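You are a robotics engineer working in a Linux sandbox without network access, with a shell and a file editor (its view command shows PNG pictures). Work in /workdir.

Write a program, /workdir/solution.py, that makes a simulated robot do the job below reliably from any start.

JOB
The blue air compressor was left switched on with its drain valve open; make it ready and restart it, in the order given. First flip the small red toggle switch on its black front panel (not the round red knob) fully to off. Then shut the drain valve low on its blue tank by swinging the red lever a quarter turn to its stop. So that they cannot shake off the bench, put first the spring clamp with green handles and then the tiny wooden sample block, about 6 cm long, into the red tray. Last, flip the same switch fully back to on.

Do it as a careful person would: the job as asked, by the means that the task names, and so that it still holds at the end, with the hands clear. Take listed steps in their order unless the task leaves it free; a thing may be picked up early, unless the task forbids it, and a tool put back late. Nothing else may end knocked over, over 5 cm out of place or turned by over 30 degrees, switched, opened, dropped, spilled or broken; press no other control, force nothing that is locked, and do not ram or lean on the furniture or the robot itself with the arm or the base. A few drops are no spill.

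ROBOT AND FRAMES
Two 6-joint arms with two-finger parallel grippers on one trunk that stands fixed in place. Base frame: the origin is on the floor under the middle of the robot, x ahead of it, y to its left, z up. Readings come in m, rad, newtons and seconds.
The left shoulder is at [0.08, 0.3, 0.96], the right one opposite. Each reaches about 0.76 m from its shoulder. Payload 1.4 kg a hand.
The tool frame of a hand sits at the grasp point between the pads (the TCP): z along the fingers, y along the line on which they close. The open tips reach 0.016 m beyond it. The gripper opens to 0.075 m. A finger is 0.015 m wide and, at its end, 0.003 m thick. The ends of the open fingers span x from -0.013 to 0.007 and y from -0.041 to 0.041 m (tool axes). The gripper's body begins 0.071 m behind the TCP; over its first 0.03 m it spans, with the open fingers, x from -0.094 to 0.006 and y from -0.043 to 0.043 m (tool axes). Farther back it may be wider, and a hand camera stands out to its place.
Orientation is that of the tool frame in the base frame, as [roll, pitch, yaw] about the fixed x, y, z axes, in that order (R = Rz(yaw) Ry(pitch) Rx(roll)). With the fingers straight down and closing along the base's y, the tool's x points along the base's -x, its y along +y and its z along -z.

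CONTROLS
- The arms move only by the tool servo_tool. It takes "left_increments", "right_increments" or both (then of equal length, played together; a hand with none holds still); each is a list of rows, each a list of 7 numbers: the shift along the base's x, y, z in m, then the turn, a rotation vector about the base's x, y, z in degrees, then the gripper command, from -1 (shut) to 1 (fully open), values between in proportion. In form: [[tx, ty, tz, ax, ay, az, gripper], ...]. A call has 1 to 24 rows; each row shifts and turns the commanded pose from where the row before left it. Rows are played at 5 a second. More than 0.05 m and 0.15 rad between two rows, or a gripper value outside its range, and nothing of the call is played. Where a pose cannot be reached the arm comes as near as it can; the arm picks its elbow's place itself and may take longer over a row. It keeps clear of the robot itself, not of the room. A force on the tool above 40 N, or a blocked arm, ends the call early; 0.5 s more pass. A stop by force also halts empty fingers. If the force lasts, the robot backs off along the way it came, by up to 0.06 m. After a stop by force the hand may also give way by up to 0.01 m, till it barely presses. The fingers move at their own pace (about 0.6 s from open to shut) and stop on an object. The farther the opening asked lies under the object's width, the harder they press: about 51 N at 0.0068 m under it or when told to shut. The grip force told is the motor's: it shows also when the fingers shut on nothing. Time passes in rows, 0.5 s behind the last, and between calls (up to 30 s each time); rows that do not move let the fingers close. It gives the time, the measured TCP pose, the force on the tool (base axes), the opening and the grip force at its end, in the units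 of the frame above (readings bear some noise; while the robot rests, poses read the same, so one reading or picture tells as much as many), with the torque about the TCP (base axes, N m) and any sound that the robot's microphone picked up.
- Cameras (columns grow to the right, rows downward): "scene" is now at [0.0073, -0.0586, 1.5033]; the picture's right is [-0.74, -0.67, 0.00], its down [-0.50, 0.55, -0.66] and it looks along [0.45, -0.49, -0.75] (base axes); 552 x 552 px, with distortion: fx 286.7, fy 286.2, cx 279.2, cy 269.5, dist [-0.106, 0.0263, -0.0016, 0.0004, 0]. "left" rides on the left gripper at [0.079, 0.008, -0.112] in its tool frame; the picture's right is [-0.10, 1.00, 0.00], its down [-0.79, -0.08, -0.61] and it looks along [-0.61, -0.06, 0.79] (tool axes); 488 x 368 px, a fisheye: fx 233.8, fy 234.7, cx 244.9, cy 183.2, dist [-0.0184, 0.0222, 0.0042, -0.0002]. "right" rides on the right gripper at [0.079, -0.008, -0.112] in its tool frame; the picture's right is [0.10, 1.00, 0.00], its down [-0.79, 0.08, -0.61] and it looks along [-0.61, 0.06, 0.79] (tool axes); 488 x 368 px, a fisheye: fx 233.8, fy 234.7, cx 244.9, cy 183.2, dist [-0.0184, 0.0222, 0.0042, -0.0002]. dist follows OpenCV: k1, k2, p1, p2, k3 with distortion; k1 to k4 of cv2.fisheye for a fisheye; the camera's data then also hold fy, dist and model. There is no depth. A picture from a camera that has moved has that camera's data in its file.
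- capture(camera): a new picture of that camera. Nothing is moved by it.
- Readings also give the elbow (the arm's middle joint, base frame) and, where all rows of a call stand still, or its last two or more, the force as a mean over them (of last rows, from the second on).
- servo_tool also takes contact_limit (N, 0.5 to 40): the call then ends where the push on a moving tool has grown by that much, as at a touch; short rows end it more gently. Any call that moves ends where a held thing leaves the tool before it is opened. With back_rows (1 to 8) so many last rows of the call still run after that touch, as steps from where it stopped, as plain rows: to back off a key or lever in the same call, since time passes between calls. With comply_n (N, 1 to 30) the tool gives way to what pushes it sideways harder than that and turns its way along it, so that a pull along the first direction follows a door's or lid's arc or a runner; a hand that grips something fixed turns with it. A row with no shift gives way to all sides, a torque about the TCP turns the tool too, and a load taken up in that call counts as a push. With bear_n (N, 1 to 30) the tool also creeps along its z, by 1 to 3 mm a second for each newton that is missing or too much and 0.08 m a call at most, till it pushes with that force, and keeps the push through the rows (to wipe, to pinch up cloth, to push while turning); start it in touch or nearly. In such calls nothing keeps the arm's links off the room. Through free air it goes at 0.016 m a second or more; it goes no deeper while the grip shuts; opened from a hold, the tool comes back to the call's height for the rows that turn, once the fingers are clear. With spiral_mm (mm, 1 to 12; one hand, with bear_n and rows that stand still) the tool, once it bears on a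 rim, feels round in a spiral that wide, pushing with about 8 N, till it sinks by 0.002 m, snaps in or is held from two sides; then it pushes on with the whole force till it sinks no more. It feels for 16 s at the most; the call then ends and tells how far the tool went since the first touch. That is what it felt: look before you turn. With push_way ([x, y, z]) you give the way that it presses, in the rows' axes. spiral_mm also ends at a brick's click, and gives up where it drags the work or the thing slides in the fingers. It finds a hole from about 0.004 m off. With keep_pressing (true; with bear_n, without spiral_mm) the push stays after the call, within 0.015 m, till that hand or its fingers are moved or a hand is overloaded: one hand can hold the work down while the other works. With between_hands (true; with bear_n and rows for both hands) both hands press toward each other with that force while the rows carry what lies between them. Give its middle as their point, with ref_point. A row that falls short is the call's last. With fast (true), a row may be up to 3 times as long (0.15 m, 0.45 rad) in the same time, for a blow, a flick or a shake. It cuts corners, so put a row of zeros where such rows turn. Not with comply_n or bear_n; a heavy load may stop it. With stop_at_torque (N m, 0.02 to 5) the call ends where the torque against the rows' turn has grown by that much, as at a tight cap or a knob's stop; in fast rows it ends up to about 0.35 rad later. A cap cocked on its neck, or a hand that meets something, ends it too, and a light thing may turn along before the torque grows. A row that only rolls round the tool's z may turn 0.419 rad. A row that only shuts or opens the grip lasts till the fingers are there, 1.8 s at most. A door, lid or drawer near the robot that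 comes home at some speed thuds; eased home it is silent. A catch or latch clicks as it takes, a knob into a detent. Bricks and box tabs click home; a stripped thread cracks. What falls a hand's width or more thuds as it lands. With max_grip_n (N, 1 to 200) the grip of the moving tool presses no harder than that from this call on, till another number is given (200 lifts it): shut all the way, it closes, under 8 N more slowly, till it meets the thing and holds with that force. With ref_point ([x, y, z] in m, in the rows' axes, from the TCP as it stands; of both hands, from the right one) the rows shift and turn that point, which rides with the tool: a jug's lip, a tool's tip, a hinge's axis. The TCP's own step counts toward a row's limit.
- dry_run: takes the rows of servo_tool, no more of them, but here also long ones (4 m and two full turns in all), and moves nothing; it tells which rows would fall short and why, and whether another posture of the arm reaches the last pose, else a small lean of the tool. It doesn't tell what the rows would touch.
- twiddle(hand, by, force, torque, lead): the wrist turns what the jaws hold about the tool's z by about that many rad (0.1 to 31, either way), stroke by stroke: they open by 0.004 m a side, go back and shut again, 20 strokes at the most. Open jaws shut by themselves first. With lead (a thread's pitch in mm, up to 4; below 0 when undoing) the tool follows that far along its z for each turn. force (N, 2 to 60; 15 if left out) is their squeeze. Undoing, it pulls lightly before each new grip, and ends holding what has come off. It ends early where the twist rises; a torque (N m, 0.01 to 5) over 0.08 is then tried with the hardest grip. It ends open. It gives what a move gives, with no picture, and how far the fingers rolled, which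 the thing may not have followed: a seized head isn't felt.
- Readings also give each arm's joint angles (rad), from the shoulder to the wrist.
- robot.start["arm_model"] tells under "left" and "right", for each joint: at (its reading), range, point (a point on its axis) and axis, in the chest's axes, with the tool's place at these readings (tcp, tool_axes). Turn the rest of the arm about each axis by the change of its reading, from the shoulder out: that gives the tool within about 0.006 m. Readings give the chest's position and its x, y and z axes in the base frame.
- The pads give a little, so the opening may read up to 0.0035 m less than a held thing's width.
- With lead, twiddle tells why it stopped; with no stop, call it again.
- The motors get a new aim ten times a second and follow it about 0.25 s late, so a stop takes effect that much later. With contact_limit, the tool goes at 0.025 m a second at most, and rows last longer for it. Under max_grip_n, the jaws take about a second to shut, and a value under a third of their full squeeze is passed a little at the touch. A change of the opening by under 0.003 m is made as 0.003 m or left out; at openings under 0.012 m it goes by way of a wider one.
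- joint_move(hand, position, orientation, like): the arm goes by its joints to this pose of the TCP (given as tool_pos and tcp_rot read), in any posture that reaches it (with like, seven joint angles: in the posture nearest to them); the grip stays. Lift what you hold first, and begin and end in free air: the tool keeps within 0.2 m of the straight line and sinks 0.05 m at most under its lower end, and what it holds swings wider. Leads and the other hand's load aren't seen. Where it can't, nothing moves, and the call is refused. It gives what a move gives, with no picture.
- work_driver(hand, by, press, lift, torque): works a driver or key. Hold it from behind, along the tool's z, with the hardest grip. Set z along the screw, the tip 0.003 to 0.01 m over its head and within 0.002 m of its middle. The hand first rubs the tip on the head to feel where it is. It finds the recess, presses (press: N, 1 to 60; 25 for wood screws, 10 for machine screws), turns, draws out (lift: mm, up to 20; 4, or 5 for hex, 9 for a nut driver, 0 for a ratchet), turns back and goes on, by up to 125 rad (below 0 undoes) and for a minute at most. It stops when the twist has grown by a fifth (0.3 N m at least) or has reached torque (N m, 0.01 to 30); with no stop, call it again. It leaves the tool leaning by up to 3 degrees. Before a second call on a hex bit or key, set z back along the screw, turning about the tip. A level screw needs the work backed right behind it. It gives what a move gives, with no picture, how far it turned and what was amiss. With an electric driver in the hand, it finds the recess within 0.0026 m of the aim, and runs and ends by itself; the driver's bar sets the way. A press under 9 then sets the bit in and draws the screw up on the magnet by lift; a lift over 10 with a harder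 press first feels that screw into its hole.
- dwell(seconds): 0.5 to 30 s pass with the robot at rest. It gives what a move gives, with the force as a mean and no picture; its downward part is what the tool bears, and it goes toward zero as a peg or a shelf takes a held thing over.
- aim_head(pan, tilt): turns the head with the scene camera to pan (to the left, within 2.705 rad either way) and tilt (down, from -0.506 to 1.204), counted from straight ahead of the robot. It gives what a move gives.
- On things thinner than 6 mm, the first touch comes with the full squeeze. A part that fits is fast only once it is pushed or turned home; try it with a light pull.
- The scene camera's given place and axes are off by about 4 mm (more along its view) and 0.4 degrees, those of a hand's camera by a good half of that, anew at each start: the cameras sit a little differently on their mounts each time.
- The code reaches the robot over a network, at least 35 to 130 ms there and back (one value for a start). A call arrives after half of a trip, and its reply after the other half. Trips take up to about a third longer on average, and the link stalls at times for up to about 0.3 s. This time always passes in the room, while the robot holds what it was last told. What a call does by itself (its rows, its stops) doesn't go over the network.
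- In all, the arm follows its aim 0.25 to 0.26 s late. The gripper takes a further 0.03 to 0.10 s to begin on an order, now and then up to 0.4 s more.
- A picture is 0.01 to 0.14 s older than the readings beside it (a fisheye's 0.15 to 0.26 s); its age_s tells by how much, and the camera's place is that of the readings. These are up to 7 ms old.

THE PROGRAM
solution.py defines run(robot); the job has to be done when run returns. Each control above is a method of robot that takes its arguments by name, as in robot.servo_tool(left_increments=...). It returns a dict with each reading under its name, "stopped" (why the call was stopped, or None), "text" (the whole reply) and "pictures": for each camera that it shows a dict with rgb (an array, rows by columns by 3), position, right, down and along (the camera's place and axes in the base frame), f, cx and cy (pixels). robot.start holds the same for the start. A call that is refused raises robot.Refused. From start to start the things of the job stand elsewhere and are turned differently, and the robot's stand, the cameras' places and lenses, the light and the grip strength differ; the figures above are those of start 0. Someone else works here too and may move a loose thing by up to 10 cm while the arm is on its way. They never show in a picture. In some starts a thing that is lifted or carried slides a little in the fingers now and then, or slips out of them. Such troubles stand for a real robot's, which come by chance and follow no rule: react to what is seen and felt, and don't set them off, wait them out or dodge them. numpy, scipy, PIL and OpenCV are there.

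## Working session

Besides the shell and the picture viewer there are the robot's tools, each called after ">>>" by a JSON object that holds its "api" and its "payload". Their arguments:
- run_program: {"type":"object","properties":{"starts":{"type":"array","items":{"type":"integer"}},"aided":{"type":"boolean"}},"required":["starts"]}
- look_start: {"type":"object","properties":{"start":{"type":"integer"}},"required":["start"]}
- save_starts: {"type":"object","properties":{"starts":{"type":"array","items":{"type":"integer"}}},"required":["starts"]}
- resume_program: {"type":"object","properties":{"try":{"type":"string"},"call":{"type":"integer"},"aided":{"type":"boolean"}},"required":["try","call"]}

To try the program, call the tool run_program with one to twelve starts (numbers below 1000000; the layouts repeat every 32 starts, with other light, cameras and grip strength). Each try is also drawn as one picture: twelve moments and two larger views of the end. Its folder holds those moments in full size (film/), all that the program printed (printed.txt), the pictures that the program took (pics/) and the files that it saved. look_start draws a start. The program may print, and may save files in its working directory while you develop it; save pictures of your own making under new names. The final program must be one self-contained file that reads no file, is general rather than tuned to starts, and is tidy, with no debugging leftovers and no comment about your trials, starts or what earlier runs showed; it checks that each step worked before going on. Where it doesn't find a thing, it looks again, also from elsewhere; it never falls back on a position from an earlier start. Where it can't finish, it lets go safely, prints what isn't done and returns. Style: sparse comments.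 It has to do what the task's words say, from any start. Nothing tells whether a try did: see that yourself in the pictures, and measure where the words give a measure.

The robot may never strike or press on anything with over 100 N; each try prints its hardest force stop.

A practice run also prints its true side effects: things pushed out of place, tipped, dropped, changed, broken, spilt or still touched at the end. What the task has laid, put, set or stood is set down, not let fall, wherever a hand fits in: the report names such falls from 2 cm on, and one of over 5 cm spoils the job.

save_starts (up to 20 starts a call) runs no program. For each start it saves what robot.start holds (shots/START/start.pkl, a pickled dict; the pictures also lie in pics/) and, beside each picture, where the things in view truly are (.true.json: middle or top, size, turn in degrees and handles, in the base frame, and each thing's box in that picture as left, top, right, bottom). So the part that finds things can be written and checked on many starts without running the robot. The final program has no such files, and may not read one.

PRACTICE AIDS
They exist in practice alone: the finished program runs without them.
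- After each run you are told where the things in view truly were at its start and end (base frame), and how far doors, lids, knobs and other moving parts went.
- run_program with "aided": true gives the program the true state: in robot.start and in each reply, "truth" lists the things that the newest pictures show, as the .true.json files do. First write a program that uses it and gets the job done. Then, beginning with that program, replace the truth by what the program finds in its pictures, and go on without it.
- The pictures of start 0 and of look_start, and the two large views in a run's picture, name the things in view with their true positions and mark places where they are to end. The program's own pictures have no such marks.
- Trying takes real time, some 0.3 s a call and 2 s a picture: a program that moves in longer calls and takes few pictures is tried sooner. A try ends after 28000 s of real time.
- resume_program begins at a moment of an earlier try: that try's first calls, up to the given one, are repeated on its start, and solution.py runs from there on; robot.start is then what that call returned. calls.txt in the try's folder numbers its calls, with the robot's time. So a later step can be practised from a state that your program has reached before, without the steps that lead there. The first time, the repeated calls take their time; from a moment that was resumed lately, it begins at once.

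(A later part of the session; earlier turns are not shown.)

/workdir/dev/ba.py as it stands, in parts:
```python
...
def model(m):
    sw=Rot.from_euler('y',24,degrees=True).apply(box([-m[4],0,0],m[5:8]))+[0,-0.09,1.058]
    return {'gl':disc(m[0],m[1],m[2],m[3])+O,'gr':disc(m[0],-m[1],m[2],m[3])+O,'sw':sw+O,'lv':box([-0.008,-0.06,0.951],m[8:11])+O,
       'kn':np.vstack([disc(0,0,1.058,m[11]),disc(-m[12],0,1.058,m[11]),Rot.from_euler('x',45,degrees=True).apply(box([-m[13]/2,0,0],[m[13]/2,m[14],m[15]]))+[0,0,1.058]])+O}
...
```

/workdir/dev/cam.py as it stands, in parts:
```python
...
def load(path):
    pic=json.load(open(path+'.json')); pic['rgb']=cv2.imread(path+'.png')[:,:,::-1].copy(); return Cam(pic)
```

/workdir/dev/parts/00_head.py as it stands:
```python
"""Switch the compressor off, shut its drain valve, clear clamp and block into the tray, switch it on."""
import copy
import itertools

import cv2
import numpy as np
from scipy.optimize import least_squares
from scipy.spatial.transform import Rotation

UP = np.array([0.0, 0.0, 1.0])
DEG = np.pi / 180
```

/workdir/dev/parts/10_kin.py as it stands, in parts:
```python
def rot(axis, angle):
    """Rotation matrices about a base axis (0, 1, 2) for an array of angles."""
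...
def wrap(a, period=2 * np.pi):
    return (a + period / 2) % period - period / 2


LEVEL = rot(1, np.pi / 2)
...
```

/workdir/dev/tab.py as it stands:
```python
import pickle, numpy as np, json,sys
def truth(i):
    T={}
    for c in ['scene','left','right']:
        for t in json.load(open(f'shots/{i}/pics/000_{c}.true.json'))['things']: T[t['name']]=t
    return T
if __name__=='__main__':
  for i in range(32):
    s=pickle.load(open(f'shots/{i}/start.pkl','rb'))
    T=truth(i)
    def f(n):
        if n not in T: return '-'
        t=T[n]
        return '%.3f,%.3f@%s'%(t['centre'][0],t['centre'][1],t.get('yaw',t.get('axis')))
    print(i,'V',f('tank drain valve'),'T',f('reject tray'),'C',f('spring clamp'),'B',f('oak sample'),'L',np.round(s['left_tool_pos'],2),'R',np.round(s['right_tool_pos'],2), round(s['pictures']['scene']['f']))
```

View /workdir/pics/z.png

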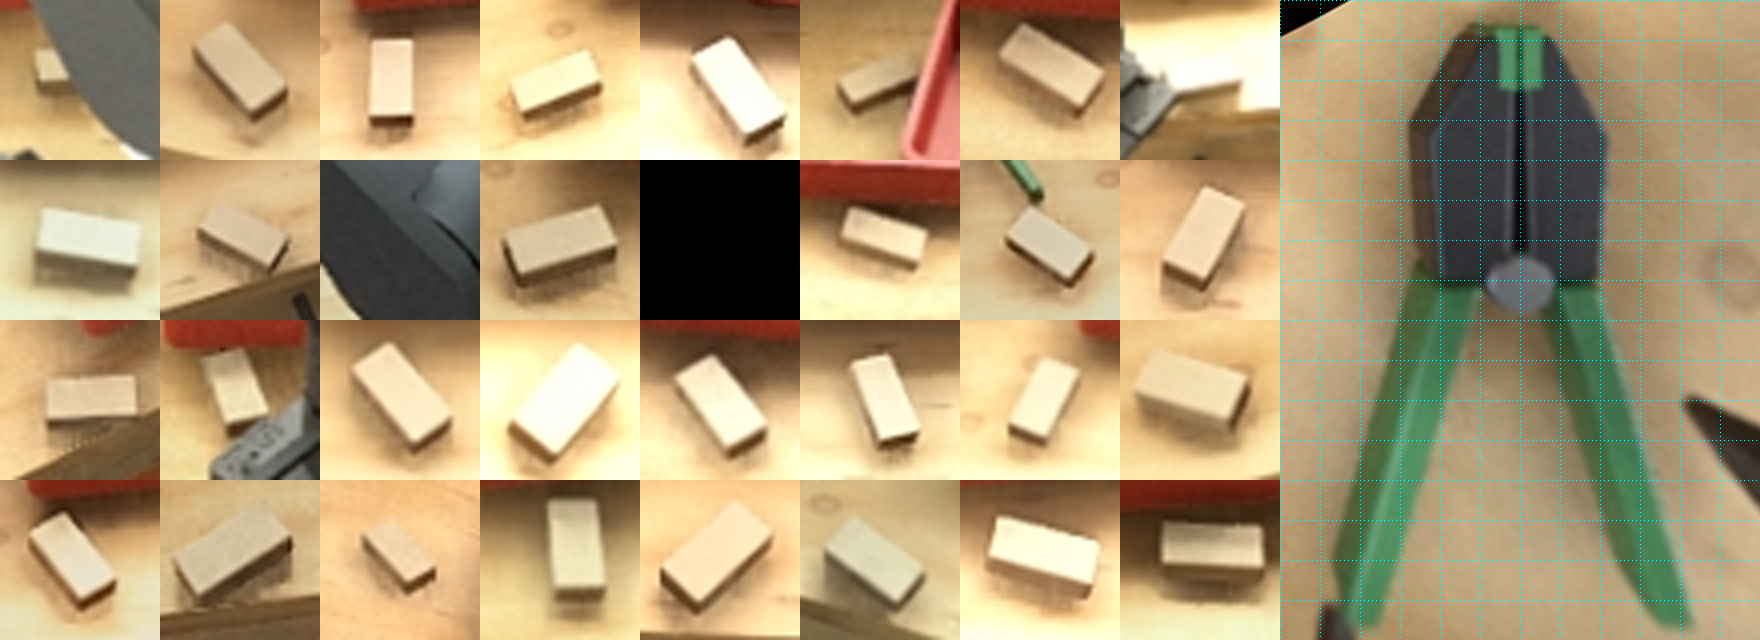

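```bash
cd /workdir
cat > dev/parts/20_shapes.py <<'E'


# Shapes: lists of (colour channel, corners of a convex part), nearest part first. Heights count from the bench top.

def box(x, y, z):
    return np.array(list(itertools.product(x, y, z)), float)


def prism(outline, heights):
    return np.array([(x, y, z) for x, y in outline for z in heights], float)


def ring(x, y, z, radius, n=20):
    t = np.arange(n) * 2 * np.pi / n
    return np.stack([np.full(n, x), y + radius * np.cos(t), z + radius * np.sin(t)], -1)


def rounded(hx, hy, radius):
    return [(sx * (hx - radius + radius * np.cos(t)), sy * (hy - radius + radius * np.sin(t)))
            for sx in (-1, 1) for sy in (-1, 1) for t in np.linspace(0, np.pi / 2, 4)]


def placed(points, pose):
    return points @ rot(2, pose[2]).T + [pose[0], pose[1], BENCH]


# The compressor's frame lies under the middle of its panel, x into it. The switch's angle counts upward,
# the lever's from shut (pointing right) to open (upright).
SWITCH_PIVOT = np.array([0.0, -0.09, 0.178])
VALVE_PIVOT = np.array([-0.008, -0.06, 0.052])
SWITCH_THROW = 24 * DEG
PADDLE = box((-0.025, -0.005), (-0.007, 0.007), (-0.003, 0.003))
LEVER = box((-0.0035, 0.0035), (-0.044, 0.006), (-0.006, 0.006))
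KNOB = np.vstack([ring(0, 0, 0.178, 0.019), ring(-0.004, 0, 0.178, 0.019),
                  box((-0.021, 0), (-0.003, 0.003), (-0.018, 0.018)) @ rot(0, 45 * DEG).T + [0, 0, 0.178]])
GAUGES = [ring(-0.0076, y, 0.2408, 0.0198) for y in (-0.06, 0.06)]
HOUSING = np.array([(x, y, z + 0.2225) for x in (0.006, 0.144) for y, z in rounded(0.123, 0.0605, 0.01)])
TANK_X, TANK_Z, TANK_R, TANK_HALF, TANK_CAP = 0.085, 0.1, 0.07, 0.11, 0.05
TANK = np.array([(TANK_X + TANK_R * np.cos(b) * np.cos(a), side * (TANK_HALF + TANK_CAP * np.sin(b)),
                  TANK_Z + TANK_R * np.cos(b) * np.sin(a))
                 for side in (-1, 1) for b in np.linspace(0, 1.45, 7) for a in np.arange(32) * np.pi / 16])


def compressor_shape(switch, lever):
    return [('red', PADDLE @ rot(1, switch).T + SWITCH_PIVOT), ('red', LEVER @ rot(0, -lever).T + VALVE_PIVOT),
            ('red', KNOB), ('bright', GAUGES[0]), ('bright', GAUGES[1]), (None, HOUSING), ('blue', TANK)]


TRAY_HALF, TRAY_FLOOR_HALF, TRAY_TOP, TRAY_FLOOR = (0.12, 0.085), (0.109, 0.074), 0.06, 0.003
TRAY = [('red', np.vstack([prism(rounded(*TRAY_HALF, 0.016), (TRAY_TOP - 0.004, TRAY_TOP)),
                           prism(rounded(*TRAY_FLOOR_HALF, 0.012), (0.0,))]))]

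# The clamp's frame lies at its pivot, x toward the jaws.
CLAMP = [('dark', prism([(x, s * y) for x, y in ((-0.001, 0.019), (0.037, 0.022), (0.062, 0.008)) for s in (-1, 1)],
                        (0.001, 0.019)))]
CLAMP += [('green', prism([(0, s * 0.010), (0, s * 0.020), (-0.086, s * 0.035), (-0.085, s * 0.043)], (0.002, 0.018)))
          for s in (-1, 1)]

BLOCK_SIZE = (0.06, 0.03, 0.019)


def block_shape(length, width, height):
    top = box((-length / 2, length / 2), (-width / 2, width / 2), (height,))
    return [('pale', top), ('shade', np.vstack([top, top * [1, 1, 0]]))]


TIMBER = [('brown', box((-0.08, 0.08), (-0.019, 0.019), (0, 0.089)))]


def hand_parts(opening):
    """Convex parts of a hand in its tool frame: two fingers, body, motor, camera, camera bracket."""
    stations = ((0.016, -0.010, 0.003), (-0.005, -0.022, 0.006), (-0.055, -0.08, 0.022), (-0.085, -0.08, 0.022))
    finger = np.vstack([box((back, 0.007), (opening / 2, opening / 2 + thick), (z,)) for z, back, thick in stations])
    return [finger, finger * [1, -1, 1], box((-0.094, 0.006), (-0.045, 0.045), (-0.1, -0.071)),
            box((-0.072, -0.016), (-0.028, 0.028), (-0.18, -0.1)), box((0.074, 0.102), (-0.018, 0.018), (-0.138, -0.11)),
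            box((-0.016, 0.074), (-0.008, 0.008), (-0.13, -0.12))]
E
cat > dev/parts/30_vision.py <<'E'


# Vision: shapes are laid over a picture and moved until their outlines sit on colour edges.

class View:
    """A picture with its camera. `hidden` marks the pixels that cannot show the bench."""

    def __init__(self, picture):
        self.rgb = picture['rgb']
        self.p = np.array(picture['position'], float)
        self.R = Rotation.from_matrix(np.array([picture[k] for k in ('right', 'down', 'along')]).T).as_matrix()
        self.f, self.c = np.array([picture['f'], picture['fy']]), np.array([picture['cx'], picture['cy']])
        self.k, self.fisheye = np.array(picture['dist'], float), picture['model'] == 'fisheye'
        self.hidden = np.zeros(self.rgb.shape[:2], np.uint8)
        self.maps = colour_maps(self.rgb)
        if self.fisheye:
            v, u = np.indices(self.hidden.shape)
            radius = np.hypot(u - self.c[0], v - self.c[1]).astype(int)
            lit = np.bincount(radius.ravel(), self.rgb.max(2).ravel()) / np.maximum(np.bincount(radius.ravel()), 1)
            self.hidden[radius > np.nonzero(lit > 25)[0].max(initial=0) - 10] = 1

    def project(self, points):
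        Q, k = (points - self.p) @ self.R, self.k
        if self.fisheye:
            r = np.hypot(Q[..., 0], Q[..., 1]) + 1e-12
            t = np.minimum(np.arctan2(r, Q[..., 2]), 1.7)
            return Q[..., :2] * (t * np.polyval([*k[::-1], 1], t * t) / r)[..., None] * self.f + self.c
        x, y = np.moveaxis(Q[..., :2] / np.maximum(Q[..., 2:], 1e-3), -1, 0)
        r2 = np.minimum(x * x + y * y, 4.0)
        g = 1 + r2 * (k[0] + r2 * (k[1] + r2 * k[4]))
        return np.stack([x * g + 2 * k[2] * x * y + k[3] * (r2 + 2 * x * x),
                         y * g + k[2] * (r2 + 2 * y * y) + 2 * k[3] * x * y], -1) * self.f + self.c

    def swung(self, centre, shift, turn):
        """The same picture, its camera turned about `centre` and shifted."""
        view, R = copy.copy(self), Rotation.from_rotvec(turn).as_matrix()
        view.p, view.R = centre + shift + R @ (self.p - centre), R @ self.R
        return view

    def cover(self, mask, points, margin):
        uv = np.clip(self.project(points), -3000, 3000).astype(np.int32)
        hull = cv2.convexHull(uv)
        cv2.fillConvexPoly(mask, hull, 1)
        cv2.polylines(mask, [hull], True, 1, 2 * margin + 1)

    def sees(self, points):
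        return sample(self.hidden.astype(np.float32), self.project(points), 1.0) < 0.01

    def onto_level(self, points, z):
        ray = points - self.p
        return (self.p + ray * ((z - self.p[2]) / np.minimum(ray[..., 2], -1e-6))[..., None])[..., :2]


def colour_maps(rgb):
    """Channels scaled so that a step of 1 is a clear edge of the thing they are named for."""
    r, g, b = np.moveaxis(cv2.GaussianBlur(rgb.astype(np.float32), (0, 0), 0.7), -1, 0)
    total = r + g + b + 30
    light = np.log(total)
    return {'red': np.clip(np.minimum(r - 2 * g + b, r - b) / total, 0, None) / 0.11,
            'green': np.clip(np.minimum(g - r, g - b) / total + 0.04, 0, None) / 0.09,
            'blue': np.clip(np.minimum(b - r, 2 * (g - r)) / total + 0.04, 0, None) / 0.12,
            'bright': light / 0.5, 'dark': -light / 0.4, 'pale': np.log(b + 10) / 0.12,
            'shade': -light / 0.2, 'brown': np.log((r + 10) / (b + 10) / total ** 0.5) / 0.3}


def sample(image, uv, outside=0.0):
    flat = uv.reshape(-1, uv.shape[-2], 2).astype(np.float32)
    return cv2.remap(image, flat[..., 0], flat[..., 1], cv2.INTER_LINEAR, borderValue=outside).reshape(uv.shape[:-1])


def inside(polygon, points):
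    edge = np.roll(polygon, -1, 0) - polygon
    rel = points[:, None] - polygon
    return (edge[:, 0] * rel[..., 1] - edge[:, 1] * rel[..., 0] > 0).all(1)


class Outline:
    """Points along the silhouettes of a shape's parts, each a mix of two corners."""

    def __init__(self, view, shape, step):
        corners = np.vstack([c for _, c in shape])
        axis = corners.mean(0) - view.p
        axis /= np.linalg.norm(axis)
        across = np.cross(axis, view.R[:, 1])
        across /= -np.linalg.norm(across)
        ray = corners - view.p
        flat = ray @ np.stack([across, np.cross(axis, across)], -1) / np.maximum(ray @ axis, 1e-3)[:, None]
        uv = view.project(corners)
        pieces, fronts, first = [], [], 0
        for part, (channel, own) in enumerate(shape):
            a = first + cv2.convexHull(flat[first:first + len(own)].astype(np.float32), returnPoints=False)[:, 0]
            b, first = np.roll(a, -1), first + len(own)
            ends = np.r_[0, np.cumsum(np.linalg.norm(uv[a] - uv[b], axis=1) + 1e-6)]
            n = int(np.clip(ends[-1] / step, 12, 120))
            at = (np.arange(n) + 0.5) * ends[-1] / n
            k = np.searchsorted(ends, at) - 1
            t = (at - ends[k]) / np.diff(ends)[k]
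            points = corners[a[k]] + t[:, None] * (corners[b[k]] - corners[a[k]]) - view.p
            points = points @ np.stack([across, np.cross(axis, across)], -1) / np.maximum(points @ axis, 1e-3)[:, None]
            points += 0.02 * (points - flat[a].mean(0)) * (1 if channel != 'shade' else -1)
            keep = np.full(n, channel is not None)
            for front in fronts:
                keep &= ~inside(front, points)
            fronts.append(flat[a])
            pieces.append((np.full(n, part)[keep], a[k][keep], b[k][keep], t[keep]))
        self.part, self.a, self.b, self.t = map(np.concatenate, zip(*pieces))
        self.channels = [channel for channel, _ in shape]

    def points(self, shape, ahead=0.0):
        corners = np.vstack([c for _, c in shape])
        return corners[self.a] + (self.t + ahead)[:, None] * (corners[self.b] - corners[self.a])

    def drawn(self, shape, project):
        """Places and outward normals."""
        uv = project(self.points(shape))
        d = project(self.points(shape, 0.01)) - uv
        return uv, np.stack([d[:, 1], -d[:, 0]], -1) / (np.linalg.norm(d, axis=1, keepdims=True) + 1e-12)

    def read(self, maps, uv):
        """Each point's own channel at uv (points, n, 2)."""
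        values = np.zeros(uv.shape[:-1], np.float32)
        for part in np.unique(self.part):
            values[self.part == part] = sample(maps[self.channels[part]], uv[self.part == part])
        return values

    def contrast(self, maps, hidden, uv, normal, gap):
        """How clear the edge is (-1 to 1) and whether it is in sight, at uv (points, n, 2)."""
        inner, outer = uv - gap * normal[:, None], uv + gap * normal[:, None]
        seen = sample(hidden.astype(np.float32), uv, 1.0) < 0.01
        return np.clip(self.read(maps, inner) - self.read(maps, outer), -1, 1) * seen, seen


def at_pose(shape, pose):
    return [(channel, placed(corners, pose)) for channel, corners in shape]


def blurred(maps, shape, sigma):
    return {c: cv2.GaussianBlur(maps[c], (0, 0), sigma) for c, _ in shape if c}


def grid(reach, step):
    line = np.arange(-int(reach / step), int(reach / step) + 1) * step
    return np.stack(np.meshgrid(line, line), -1).reshape(-1, 2).astype(float)


def match(view, shape):
    """Per part: the mean clearness of its outline in sight, and the share of the outline that is in sight."""
    outline = Outline(view, shape, 3)
    uv, normal = outline.drawn(shape, view.project)
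    value, seen = outline.contrast(view.maps, view.hidden, uv[:, None], normal, 2.0)
    total, count, sight = (np.bincount(outline.part, w, len(shape)) for w in (value[:, 0], None, seen[:, 0]))
    return total / np.maximum(sight, 1), sight / np.maximum(count, 1)


def refine(model, x, mean, sigma, reaches=(7, 5, 3, 2)):
    """Fits x to the edges nearby; model(x) gives (view, shape), and x has a prior (mean, sigma)."""
    x, mean, sigma = (np.array(v, float) for v in (x, mean, sigma))
    for reach in reaches:
        view, shape = model(x)
        outline = Outline(view, shape, 3)
        uv, normal = outline.drawn(shape, view.project)
        along = np.arange(-reach, reach + 0.1, 0.5)
        probes = uv[:, None] + along[:, None] * normal[:, None]
        drop = outline.read(view.maps, probes - normal[:, None]) - outline.read(view.maps, probes + normal[:, None])
        best = np.clip((drop * np.exp(-0.5 * (along / reach) ** 2)).argmax(1), 1, len(along) - 2)
        before, peak, after = (drop[np.arange(len(uv)), best + i] for i in (-1, 0, 1))
        offset = along[best] + np.clip(0.25 * (before - after) / np.minimum(before - 2 * peak + after, -1e-6), -0.5, 0.5)
        weight = np.clip(peak / 0.5 - 0.3, 0, 1) * (sample(view.hidden.astype(np.float32), probes, 1.0).max(1) < 0.01)
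        J = np.zeros((len(uv), len(x)))
        for i, nudge in enumerate(np.eye(len(x)) * 1e-4):
            moved_view, moved = model(x + nudge)
            J[:, i] = ((moved_view.project(outline.points(moved)) - uv) * normal).sum(1) / 1e-4
        step = np.zeros(len(x))
        for scale in (reach, reach / 2, reach / 3, reach / 3):
            w = weight * 0.2 / (1 + ((offset - J @ step) / scale) ** 2) ** 2
            step = np.linalg.solve(J.T @ (w[:, None] * J) + np.diag(sigma ** -2), J.T @ (w * offset) + (mean - x) / sigma ** 2)
        x = x + step
    return x


def search(view, shape, centre, reach, yaws, cell=0.09, pixel=0.003, keep=3):
    """Likely poses (x, y, yaw) of a shape on the bench within `reach` of `centre`, best first."""
    corners = np.vstack([c for _, c in shape])
    level = BENCH + corners[:, 2].mean()
    n = int((reach + cell + 2 * np.abs(corners[:, :2]).max()) / pixel)
    floor = grid(n, 1) * pixel + centre
    source = view.project(np.c_[floor, np.full(len(floor), level)]).reshape(2 * n + 1, -1, 2)
    maps = blurred({c: sample(view.maps[c], source) for c, _ in shape if c}, shape, 0.8)
    hidden = sample(view.hidden.astype(np.float32), source, 1.0)
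    tiles = 2 * int(np.ceil(reach / (2 * cell) - 0.5)) + 1
    shifts, found = grid(reach / tiles / pixel + 0.5, 1), []
    for middle in centre + grid(tiles // 2, 1) * 2 * reach / tiles:
        for yaw in yaws:
            posed = at_pose(shape, (*middle, yaw))
            outline = Outline(view, posed, 0.008 * view.f[0] / np.linalg.norm(np.r_[middle, level] - view.p))
            uv, normal = outline.drawn(posed, lambda P: (view.onto_level(P, level) - centre) / pixel + n)
            value, seen = outline.contrast(maps, hidden, uv[:, None] + shifts, normal, 1.3)
            score = value.sum(0) / np.maximum(seen.sum(0), 0.8 * len(uv))
            found.append((score.max(), (*(middle + shifts[score.argmax()] * pixel), yaw)))
    poses = []
    for _, pose in sorted(found, reverse=True):
        if len(poses) < keep and all(np.hypot(pose[0] - p[0], pose[1] - p[1]) > 0.02 or
                                     abs(wrap(pose[2] - p[2])) > 0.6 for p in poses):
            poses.append(np.array(pose))
    return poses
E
cat > dev/lib.py <<'E'
import glob,sys,os,pickle,json,time
_src=''.join(open(f).read() for f in sorted(glob.glob('/workdir/dev/parts/*.py')))
open('/tmp/_all.py','w').write(_src)
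exec(compile(_src,'/tmp/_all.py','exec'))
np.set_printoptions(precision=3,suppress=True,linewidth=170)
sys.path.insert(0,'/workdir/dev')
from tab import truth
def start(i): return pickle.load(open(f'/workdir/shots/{i}/start.pkl','rb'))
def loadpic(path):
    pic=json.load(open(path+'.json')); pic['rgb']=cv2.imread(path+'.png')[:,:,::-1].copy(); return pic
def true_poses(T):
    if isinstance(T,list): T={t['name']:t for t in T}
    o={}
    if 'tank drain valve' in T:
        v=T['tank drain valve']; yaw=np.arctan2(-v['axis'][1],-v['axis'][0]); o['compressor']=np.r_[np.array(v['pivot'][:2])+rot(2,yaw)[:2,:2]@[0.005,0.06],yaw]
    for k,n in (('tray','reject tray'),('block','oak sample'),('timber','newel block')):
        if n in T: o[k]=np.r_[T[n]['centre'][:2],T[n]['yaw']*DEG]
    if 'spring clamp' in T:
        t=T['spring clamp']; y=t['yaw']*DEG; o['clamp']=np.r_[np.array(t['centre'][:2])-rot(2,y)[:2,:2]@[-0.0129,0.0218],y]
    return o
def draw(view,shapes,sc=2,hid=True):
    im=view.rgb[:,:,::-1].copy()
    if hid: im[view.hidden>0]=(im[view.hidden>0]*0.7+[50,0,50]).astype(np.uint8)
    im=cv2.resize(im,None,fx=sc,fy=sc,interpolation=cv2.INTER_CUBIC)
    for sh in shapes:
        o=Outline(view,sh,3); uv,n=o.drawn(sh,view.project)
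        for p in uv:
            if np.abs(p).max()<2000: cv2.circle(im,tuple(((p+.5)*sc*16-8).astype(int)),10,(0,255,255),-1,cv2.LINE_AA,4)
    return im
def tile(ims,cols,path):
    H=max(i.shape[0] for i in ims); W=max(i.shape[1] for i in ims); M=np.zeros(((len(ims)+cols-1)//cols*H,cols*W,3),np.uint8)
    for k,i in enumerate(ims): M[k//cols*H:k//cols*H+i.shape[0],k%cols*W:k%cols*W+i.shape[1]]=i
    cv2.imwrite(path,M)
E
sed -i 's/^DEG = np.pi \/ 180/DEG = np.pi \/ 180\nBENCH = 0.88/' dev/parts/00_head.py
sed -i "s#f'shots/#f'/workdir/shots/#g" dev/tab.py
cat > dev/t3.py <<'E'
from lib import *
S={'compressor':compressor_shape(SWITCH_THROW,np.pi/2),'tray':TRAY,'clamp':CLAMP,'block':block_shape(*BLOCK_SIZE),'timber':TIMBER}
for i in range(0,32):
    v=View(start(i)['pictures']['scene']); P=true_poses(truth(i)); c=P['compressor']; out=[]; t0=time.time()
    mid=placed(np.array([-0.24,0,0]),c)[:2]
    for n,sh in S.items():
        if n not in P: continue
        per=np.pi if n in('tray','block','timber') else 2*np.pi
        if n=='compressor': cands=search(v,sh,c[:2]+[0.02,-0.02],0.06,c[2]+np.arange(-52,60,8)*DEG,pixel=0.005)
        else: cands=search(v,sh,mid,0.3,np.arange(0,per,10*DEG),cell=0.1,pixel=0.005 if n in('tray','timber') else 0.003)
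        R=[]
        for p in cands:
            x=refine(lambda x:(v,at_pose(sh,x)),p,p,[0.05,0.05,0.5],(4,3,2,2)); q,s=match(v,at_pose(sh,x)); R.append((q@s/max(s.sum(),0.8*sum(1 for a in sh if a[0])),x))
        R.sort(key=lambda r:-r[0]); q,x=R[0]; e=x-P[n]
        wrong=[r[0] for r in R if np.hypot(*(r[1]-P[n])[:2])>0.025]
        out.append('%s %.2f/%.2f %3.0f %3.0f %3.0f'%(n[:2],q,max(wrong,default=0),e[0]*1000,e[1]*1000,wrap(e[2],per)/DEG))
    print(i,' | '.join(out),'%.1fs'%(time.time()-t0))
E
python3 dev/t3.py
```

```text
0 co -0.07/-0.07 -13 -36   1 | tr 0.03/0.03 378 -25 -83 | cl 0.25/0.25 -43 140 134 | bl 0.04/0.04  38 162 -75 | ti -0.30/-0.30 -156 -191 -46 8.3s
1 co 0.40/0.40  36   1 -14 | tr 0.29/0.29 -172  -3  -0 | cl 0.86/0.14  11   3   2 | bl 0.51/0.51 144 156 -85 | ti 0.07/0.07  17 -411 -80 7.5s
2 co 0.32/0.32  31  11 -10 | tr 0.00/0.00 -206  38 -20 | cl 0.91/0.28  -0   9  -1 | bl 0.50/0.50  59 190  72 | ti -0.02/-0.02 -192 -498 -82 7.9s
3 co -0.02/-0.02  85  -6  26 | tr 0.24/0.24 -178  45   0 | cl 0.15/0.15 -213 190 -84 | bl 0.31/0.31 -148 -66 -11 | ti 0.04/0.04 -244 -328 -79 5.4s
4 co -0.10/-0.10  20 -31 -19 | tr 0.30/0.30 -182  -7  -1 | cl 0.85/0.06  -3  -5   0 | bl 0.31/0.31 -203 366  50 | ti 0.17/0.17 -34 -482 -81 4.7s
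5 co 0.93/0.21  -1   2  -3 | tr 0.29/0.29 -183  14   0 | cl 0.90/0.27  -7   2  -1 | bl 0.48/0.48 -227  61 -12 | ti -0.11/-0.11 -197 -534 -81 4.6s
6 co 0.11/-0.03   9 -22   4 | tr 0.02/0.02 -45  -1  -2 | cl 0.82/0.32   4  -4  -0 | bl 0.60/0.60 129 274 -87 | ti 0.05/0.05 -16 -415 -89 5.0s
7 co 0.93/0.00   5  -1  -1 | tr 0.22/0.22 -61  64  -9 | cl 0.05/0.05 -295 -26  32 | bl 0.36/0.36 -47  19  36 | ti -0.35/-0.35 -153 -276  33 4.5s
8 co 0.01/0.01  71 -56  41 | tr 0.56/-0.21  -9  15   0 | cl 0.35/0.04  19   1  17 | bl 0.51/0.51  74 257  52 | ti -0.16/-0.16 -18 -471 -81 4.5s
9 co -0.05/-0.05 -37 -36 -27 | tr -0.15/-0.15 218  42  -3 | cl 0.92/0.27   4   1  -0 | bl 0.25/0.25 124 250   4 | ti -0.10/-0.10 -189 -406 -80 4.9s
10 co 0.06/0.06  90  31 -48 | tr 0.05/0.05 -132 165 -13 | cl 0.11/0.11 -37 -81 113 | bl 0.16/0.16 103  26 -39 | ti -0.24/-0.24 -352 132 -72 4.4s
11 co 0.09/0.09  71 -89 -23 | tr 0.01/0.01 -192  11  -9 | cl 0.10/0.10 -72 -118 -167 | bl 0.45/0.45 -148 -62 -34 | ti -0.16/-0.16   8 -413 -80 4.2s
12 co -0.00/-0.00  29 -14   4 | tr 0.03/0.03 -151 -140   4 | cl 0.02/0.02 -151  57  46 | ti -0.25/-0.25 226 -460 -78 4.2s
13 co 0.20/0.20  40  -4 -10 | tr -0.13/-0.13 202  41  -1 | cl 0.35/0.26  25   2 -15 | bl 0.23/0.23 -28 317 -27 | ti -0.09/-0.09 -192 -326 -80 4.7s
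14 co 0.00/0.00  78 -76 -30 | tr -0.03/-0.03 -205  44 -21 | cl 0.82/0.14  -8  -6   0 | bl 0.58/0.58 123 323 -56 | ti -0.26/-0.26 -173 -455 -81 4.7s
15 co 0.12/0.12  82 -79 -28 | tr -0.14/-0.14 212  42   0 | cl 0.39/0.39  18 103 -151 | bl 0.23/0.23  75 240  47 | ti 0.00/0.00 -192 -156 -80 5.3s
16 co 0.02/0.02  80 -28  24 | tr 0.51/0.51 -41   4  -1 | cl 0.87/0.32  -2  -4  -1 | bl 0.11/0.11 -82  42  26 | ti 0.07/0.07 -234 -301 -85 5.6s
17 co 0.93/0.03   3  11  -2 | tr 0.19/0.19 -20  16 -12 | cl 0.02/0.02 242 402  -6 | bl 0.51/0.51 124 460  87 4.6s
18 co 0.16/0.16  82 -77 -29 | tr -0.02/-0.02 -192  15   0 | cl 0.74/0.25   3  -3  -2 | bl 0.48/0.48 121 374  55 | ti -0.18/-0.18 -174 -128 -74 5.1s
19 co 0.01/0.01  45  -9  20 | tr -0.06/-0.06 -196  38  -1 | cl 0.89/0.39   2   0   0 | bl 0.01/0.01 -106 117 -45 | ti -0.35/-0.35 -169 -370 -60 4.8s
20 co 0.28/0.14  21   0 -12 | tr 0.39/0.39  25 -30 -89 | cl 0.88/0.02  -3   1  -1 | bl 0.26/0.26 -217 308  42 | ti 0.26/0.26 -38 -475 -80 4.9s
21 co 0.01/0.01  38 -10  22 | tr 0.09/0.09  27  -2  90 | cl 0.90/0.31   3   3   1 | bl 0.22/0.22 -168 442  75 | ti -0.02/-0.02 -192 -529 -81 5.2s
22 co 0.18/0.18  44  -5 -13 | tr 0.24/0.24 -177  33  -0 | cl 0.85/0.28   2  -3   1 | bl 0.08/0.08 -92 304  72 | ti -0.04/-0.04 -237 -323 -81 4.7s
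23 co 0.04/0.04  52  16 -17 | tr -0.15/-0.15 -200 115  -0 | cl 0.84/0.30  12   6   1 | bl 0.59/0.59 -90 251  36 | ti -0.14/-0.14 -159 -400 -78 5.2s
24 co -0.02/-0.02  85  -9  26 | tr -0.15/-0.15 205  19   5 | cl 0.82/0.30  -2   4   1 | bl 0.44/0.44 -164  18  65 | ti -0.09/-0.09 -236 -308 -77 4.7s
25 co 0.25/0.25  44   5 -13 | tr -0.05/-0.05 216  52   5 | cl 0.85/0.01   5   8  -1 | bl 0.43/0.43  26 305 -24 | ti 0.01/0.01 -185 -498 -83 4.8s
26 co 0.19/0.19 -24 -10  50 | tr -0.02/-0.02 -203  24 -20 | cl 0.07/0.07 -152 -32 -90 | bl 0.29/0.29 -215 221 -80 | ti -0.06/-0.06 -191 -523 -83 4.6s
27 co -0.05/-0.05  50 -29  28 | tr -0.14/-0.14 217  32  -3 | cl 0.90/0.05  11  -7  -1 | bl 0.09/0.09 -105 411 -84 | ti -0.25/-0.25 -129 -473  88 4.6s
28 co -0.03/-0.03  78   2  21 | tr -0.01/-0.01 -186  26  -9 | cl 0.86/0.03   1   6  -1 | bl 0.47/0.47 150 197 -17 | ti -0.06/-0.06 -163 -373 -34 5.0s
29 co -0.02/-0.02  28  -8  19 | tr 0.28/0.28 -179  16   0 | cl 0.89/0.34  -0   2  -0 | bl 0.52/0.52 231 301  88 | ti -0.15/-0.15 -27  -0 -35 4.9s
30 co -0.07/-0.07  55   4   3 | tr -0.04/-0.04 228  65  82 | cl 0.85/0.28  -2   3  -1 | bl 0.19/0.19 -91 487   6 | ti 0.07/0.07 -191 -449 -79 4.6s
31 co 0.90/-0.10  13  -6  -2 | tr 0.19/0.19  79 -41 -90 | cl 0.86/0.04   8  -5  -1 | bl 0.39/0.39 -136 148   8 | ti -0.06/-0.06 -168 -388  75 4.9s
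```

```bash
cd /workdir; sed -i 's/outline.contrast(maps, hidden, uv\[:, None\] + shifts, normal, 1.3)/outline.contrast(maps, hidden, uv[:, None] + shifts, -normal, 1.3)/' dev/parts/30_vision.py
python3 dev/t3.py | cut -c1-135 | awk 'NR%2==0 || NR==1'
```

```text
0 co 0.95/0.00  18  -4   2 | tr 0.23/0.23 407 -90  83 | cl 0.38/0.38 -20 -13  23 | bl 0.81/0.81 -43  52  -7 | ti 0.48/0.48 -456  25 -79
1 co 0.95/0.47   7   4   1 | tr 1.00/0.44  -2   3  -0 | cl 0.87/0.42   6   4   2 | bl 0.95/0.66   5   3  -2 | ti 0.43/0.43 -304 -458  9
3 co 0.96/0.00  -6   7   4 | tr 0.98/0.43  -8  10   0 | cl 0.91/0.46   1   5   0 | bl 0.81/0.80  -2   3   1 | ti 0.74/0.66  -8   5  -0 
5 co 0.94/0.36  -4   3   1 | tr 0.99/0.45 -12   4  -0 | cl 0.90/0.51  -7   2  -1 | bl 0.91/0.82  -6   2   4 | ti 0.55/0.55 -319 -482 -7
7 co 0.93/0.00   3  -1   1 | tr 0.63/0.43  -8   0  -1 | cl 0.31/0.31 -216 -104 -163 | bl 0.78/0.78 184 305 -12 | ti 0.66/0.66 260 -379 
9 co 0.94/0.00   9   2   2 | tr 1.00/0.46  -0  -1  -3 | cl 0.92/0.44   4   1   0 | bl 0.74/0.74 -12 442 -36 | ti 0.93/0.50   3   3   1 
11 co 0.95/0.30  -6   1   2 | tr 0.98/0.42 -10   4  -0 | cl 0.67/0.36  -4   4   3 | bl 0.99/0.61  -3   0   0 | ti 0.56/0.56 -264 -339 -
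13 co 0.94/0.00   0   0   3 | tr 0.99/0.46  -6   4  -0 | cl 0.81/0.00  -1  -5  -0 | bl 0.84/0.57   2   0   1 | ti 0.84/0.69   3  -0   1
15 co 0.96/0.29  -4  -1  -0 | tr 0.99/0.44  -6   3  -0 | cl 0.90/0.46   2   1  -1 | bl 0.82/0.82 -32 323  29 | ti 0.73/0.35  -1  -1   0
17 co 0.94/0.40   3  13   0 | tr 0.43/0.37  -0   5   2 | cl 0.31/0.31 -192  13  14 | bl 0.69/0.69 -30 -98  42 4.4s
19 co 0.94/0.51   6   0   3 | tr 0.94/0.44  -8  -1  -0 | cl 0.88/0.50   2  -0   0 | bl 0.84/0.84 214 518  43 | ti 0.68/0.48   6  -7  12
21 co 0.93/0.40   4   3   1 | tr 0.99/0.44  -8   2  -0 | cl 0.90/0.47   3   3   1 | bl 0.81/0.81 179 516 -16 | ti 0.52/0.52 -291  56  8
23 co 0.94/0.52  14   7   4 | tr 0.96/0.46   3   4   0 | cl 0.84/0.40  12   6   1 | bl 0.72/0.72 -31 262 -57 | ti 0.73/0.68  10   8   1
25 co 0.94/0.46   8   8   3 | tr 0.99/0.45  -1   8   0 | cl 0.85/0.42   5   8  -1 | bl 0.84/0.75   5   6   1 | ti 0.65/0.65 -257 -416 -
27 co 0.96/0.49   6  -7   3 | tr 0.99/0.45  -2  -6  -0 | cl 0.93/0.38   6  -9  -0 | bl 0.74/0.74 -63 417  10 | ti 0.81/0.67   8  -6   1
29 co 0.95/0.00   2   6  -0 | tr 0.99/0.44  -9   4   0 | cl 0.88/0.58  -0   2  -0 | bl 0.82/0.79  -3   3  -0 | ti 0.74/0.74 -263 -448 -
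31 co 0.89/0.63  12  -4   3 | tr 0.98/0.43  -1  -7  -0 | cl 0.86/0.49   8  -5  -1 | bl 0.71/0.71 -19 407  89 | ti 0.73/0.73 -99 -418 -8
```

```bash
cd /workdir
cat > dev/t4.py <<'E'
from lib import *
import lib
L=pickle.load(open('/workdir/runs/004_start4/log.pkl','rb'))+pickle.load(open('/workdir/runs/003_start4/log.pkl','rb'))
P=true_poses(truth(4)); V=[]
for e in L:
    if e[0]=='go': last=e
    elif e[1]=='left':
        v=View(e[2]['pictures']['left']); r=last[4]; p=np.array(r['left_tool_pos']); R=Rotation.from_euler('xyz',r['left_tcp_rot']).as_matrix()
        if p[0]<0.49: continue
        for part in hand_parts(r['left_width'])[:4]: v.cover(v.hidden,p+part@R.T,4)
        V.append((v,p,R))
def shape(m):
    tank=np.array([(m[0]+m[2]*np.cos(b)*np.cos(a),s*(m[3]+m[4]*np.sin(b)),m[1]+m[2]*np.cos(b)*np.sin(a)) for s in(-1,1) for b in np.linspace(0,1.45,7) for a in np.arange(32)*np.pi/16])
    sh=compressor_shape(SWITCH_THROW,np.pi/2); sh[-1]=('blue',tank)
    sh[0]=('red',box((m[10],m[11]),(-m[12],m[12]),(-m[13],m[13]))@rot(1,SWITCH_THROW).T+SWITCH_PIVOT)
    sh[1]=('red',box((-m[14],m[14]),(m[15],m[16]),(-m[17],m[17]))@rot(0,-np.pi/2).T+VALVE_PIVOT)
    sh[2]=('red',np.vstack([ring(0,0,.178,m[18]),ring(m[19],0,.178,m[18]),box((m[20],0),(-m[21],m[21]),(-m[22],m[22]))@rot(0,45*DEG).T+[0,0,.178]]))
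    sh[3]=('bright',ring(m[23],-.06,m[24],m[25])); sh[4]=('bright',ring(m[23],.06,m[24],m[25]))
    tray=[('red',np.vstack([prism(rounded(m[5],m[6],0.016),(m[9],0.06)),prism(rounded(m[7],m[8],0.012),(0.,))]))]
    return at_pose(sh,P['compressor']),at_pose(tray,P['tray'])
m=np.array([TANK_X,TANK_Z,TANK_R,TANK_HALF,TANK_CAP,.12,.085,.109,.074,.056,-.025,-.005,.007,.003,.0035,-.044,.006,.006,.019,-.004,-.021,.003,.018,-.0076,.2408,.0198])
def align(v,p,sh):
    best=(-1,)
    maps=blurred(v.maps,sh,2.0); shifts=grid(48,3)
    for roll in(-4,0,4):
      for ahead in (-0.015,0,0.015):
        w=v.swung(v.p,v.R[:,2]*ahead,v.R[:,2]*roll*DEG); o=Outline(w,sh,5); uv,n=o.drawn(sh,w.project)
        val,seen=o.contrast(maps,v.hidden,uv[:,None]+shifts,n,3.0); s=val.sum(0)
        if s.max()/len(uv)>best[0]: best=(s.max()/len(uv),w,uv+shifts[s.argmax()],o.points(sh),val[:,s.argmax()]>0.3)
    _,w,uv,pts,ok=best
    return least_squares(lambda x:np.r_[(v.swung(p,x[:3],x[3:]).project(pts[ok])-uv[ok]).ravel()*0.1,x/np.r_[[.012]*3,[.06]*3]],np.zeros(6),x_scale=0.01).x
X=[]
sig=np.r_[[.012]*3,[.06]*3]
for v,p,R in V:
    sh=shape(m)[0]; x=align(v,p,sh)
    x=refine(lambda x:(v.swung(p,x[:3],x[3:]),sh),x,np.zeros(6),sig,(8,6,4,3)); X.append(x)
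m0=m.copy()
for it in range(8):
    H=np.diag(np.full(len(m),0.004**-2)); g=(m0-m)/0.004**2
    for k,(v,p,R) in enumerate(V):
        def model(z): a,b=shape(z[6:]); return v.swung(p,z[:3],z[3:6]),b+a
        X[k]=refine(lambda x:model(np.r_[x,m]),X[k],np.zeros(6),sig,(6 if it<4 else 3,3))
        z=np.r_[X[k],m]; w,sh=model(z); o=Outline(w,sh,3); uv,n=o.drawn(sh,w.project); reach=8 if it<4 else 3
        al=np.arange(-reach,reach+.1,.25); pr=uv[:,None]+al[:,None]*n[:,None]; drop=o.read(v.maps,pr-n[:,None])-o.read(v.maps,pr+n[:,None])
        off=al[drop.argmax(1)]; wt=np.clip(drop.max(1)/.5-.3,0,1)*(sample(v.hidden.astype(np.float32),pr,1.).max(1)<.01)*0.2/(1+(off/(reach/2))**2)
        J=np.stack([((lambda a:(a[0].project(o.points(a[1]))-uv)*n)(model(z+d))).sum(1)/1e-4 for d in np.eye(len(z))*1e-4],1)
        A=J.T@(wt[:,None]*J); b=J.T@(wt*off); A[:6,:6]+=np.diag(sig**-2); b[:6]-=X[k]/sig**2
        K=A[6:,:6]@np.linalg.inv(A[:6,:6]); H+=A[6:,6:]-K@A[:6,6:]; g+=b[6:]-K@b[:6]
    m=m+np.linalg.solve(H,g)
print(np.round(m*1000,1)); ims=[]
for (v,p,R),x in zip(V,X):
    w=v.swung(p,x[:3],x[3:]); a,b=shape(m); q,s=match(w,a+b)
    x2=refine(lambda x:(v.swung(p,x[:3],x[3:]),a),x,np.zeros(6),sig,(4,3,2))
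    print(p,np.round(Rotation.from_matrix(R@LEVEL.T).as_euler('ZYX',degrees=True)),np.round(x[:3]*1000),np.round(x[3:]/DEG,1),'solo',np.round((x2-x)[:3]*1000,1),np.round(q[[0,1,2,3,4,6,7]],1)); ims.append(draw(w,[a,b],1))
tile([ims[i] for i in (0,1,4,6,8,9)],3,'/workdir/pics/z.png')
E
python3 dev/t4.py
```

```text
[ 78.8  91.1  60.6 118.7  52.5 123.7  88.6 117.3  83.1  55.3 -25.   -3.3   6.8   3.5   3.9 -43.2   4.8   6.2  19.1  -5.9 -19.7   1.9  18.7 -11.2 240.2  20.3]
[0.622 0.139 1.063] [-15.  21. -90.] [  8.   4. -13.] [-1.   5.2  0. ] solo [-4.3  1.2 -1.2] [1.  1.  1.  1.  0.  0.7 1. ]
[0.657 0.139 1.001] [-15.  20. -90.] [  2.   4. -16.] [-0.7  3.3  0.2] solo [0.6 1.6 0.6] [1.  1.  1.  0.9 1.  0.6 0.8]
[0.621 0.142 1.089] [-15.  21. -90.] [  3.   7. -14.] [-1.2  4.1 -0.3] solo [ 0.5  1.4 -0.1] [1.  1.  1.  1.  0.  0.7 1. ]
[0.618 0.141 1.103] [-15.  19. -45.] [  1.   8. -14.] [-1.1  3.  -1.1] solo [ 0.  -0.1  0.1] [1.  1.  1.  1.  1.  0.8 0. ]
[0.618 0.142 1.103] [-15.  20.  -0.] [  2.   6. -13.] [-1.1  3.4 -1.2] solo [0.1 0.4 0.3] [1.  1.  1.  1.  1.  0.6 0.9]
[0.621 0.141 1.099] [-15.  20.  44.] [  2.   4. -17.] [-0.7  3.2 -1. ] solo [ 0.4 -1.6  0.8] [1.  1.  0.9 1.  1.  0.7 1. ]
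[0.622 0.141 1.093] [-15.  21.  90.] [  5.   5. -19.] [-0.4  4.  -1.1] solo [0.1 0.2 0.5] [1.  1.  0.9 1.  0.9 0.7 1. ]
[0.619 0.139 1.054] [-15.  39.   0.] [ -2.   5. -13.] [-1.1  2.6 -0.8] solo [-0.2  0.8  0.2] [1.  1.  0.9 0.9 0.  0.7 1. ]
[0.62  0.139 0.993] [-15.  41.   1.] [  0.   5. -12.] [-1.   3.4 -0.6] solo [ 0.4 -1.5  1. ] [1.  1.  0.4 0.  0.  0.9 1. ]
[0.502 0.198 1.045] [-15.  60.   0.] [-3.  4. -9.] [-1.5  2.8  0.7] solo [1.5 1.  6.7] [1.  1.  0.6 0.  0.  0.8 1. ]
[0.5   0.201 1.087] [-15.  44.  -0.] [ -3.   8. -11.] [-1.5  3.3  0.2] solo [1.6 0.  3.5] [1.  1.  0.9 1.  1.  0.9 1. ]
[0.617 0.153 1.062] [-15.  25.   0.] [  0.   7. -15.] [-1.   3.3 -1. ] solo [-0.9  0.6 -1. ] [1.  1.  1.  0.  1.  0.9 1. ]
[0.691 0.092 1.065] [-18.  19.  -0.] [  2.   7. -16.] [-0.4  2.4 -1.1] solo [-1.2  0.3 -0.5] [0.  1.  1.  0.  1.  0.8 1. ]
[0.641 0.118 1.035] [-18.  21. -90.] [  2.   3. -18.] [-0.   3.4 -0.2] solo [0.5 1.7 0.2] [1.  1.  1.  1.  0.5 0.5 1. ]
[0.687 0.108 0.968] [-18.  24. -90.] [  4.   9. -16.] [ 0.1  2.3 -1.9] solo [-0.8 -1.2  0.7] [1.  1.  0.9 0.9 1.  0.6 0.6]
[0.689 0.107 0.969] [-18.  24.  90.] [  2.   4. -20.] [-0.6  3.7 -1.4] solo [ 0.6 -1.1 -0.2] [0.9 1.  0.9 1.  0.  0.7 1. ]
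```

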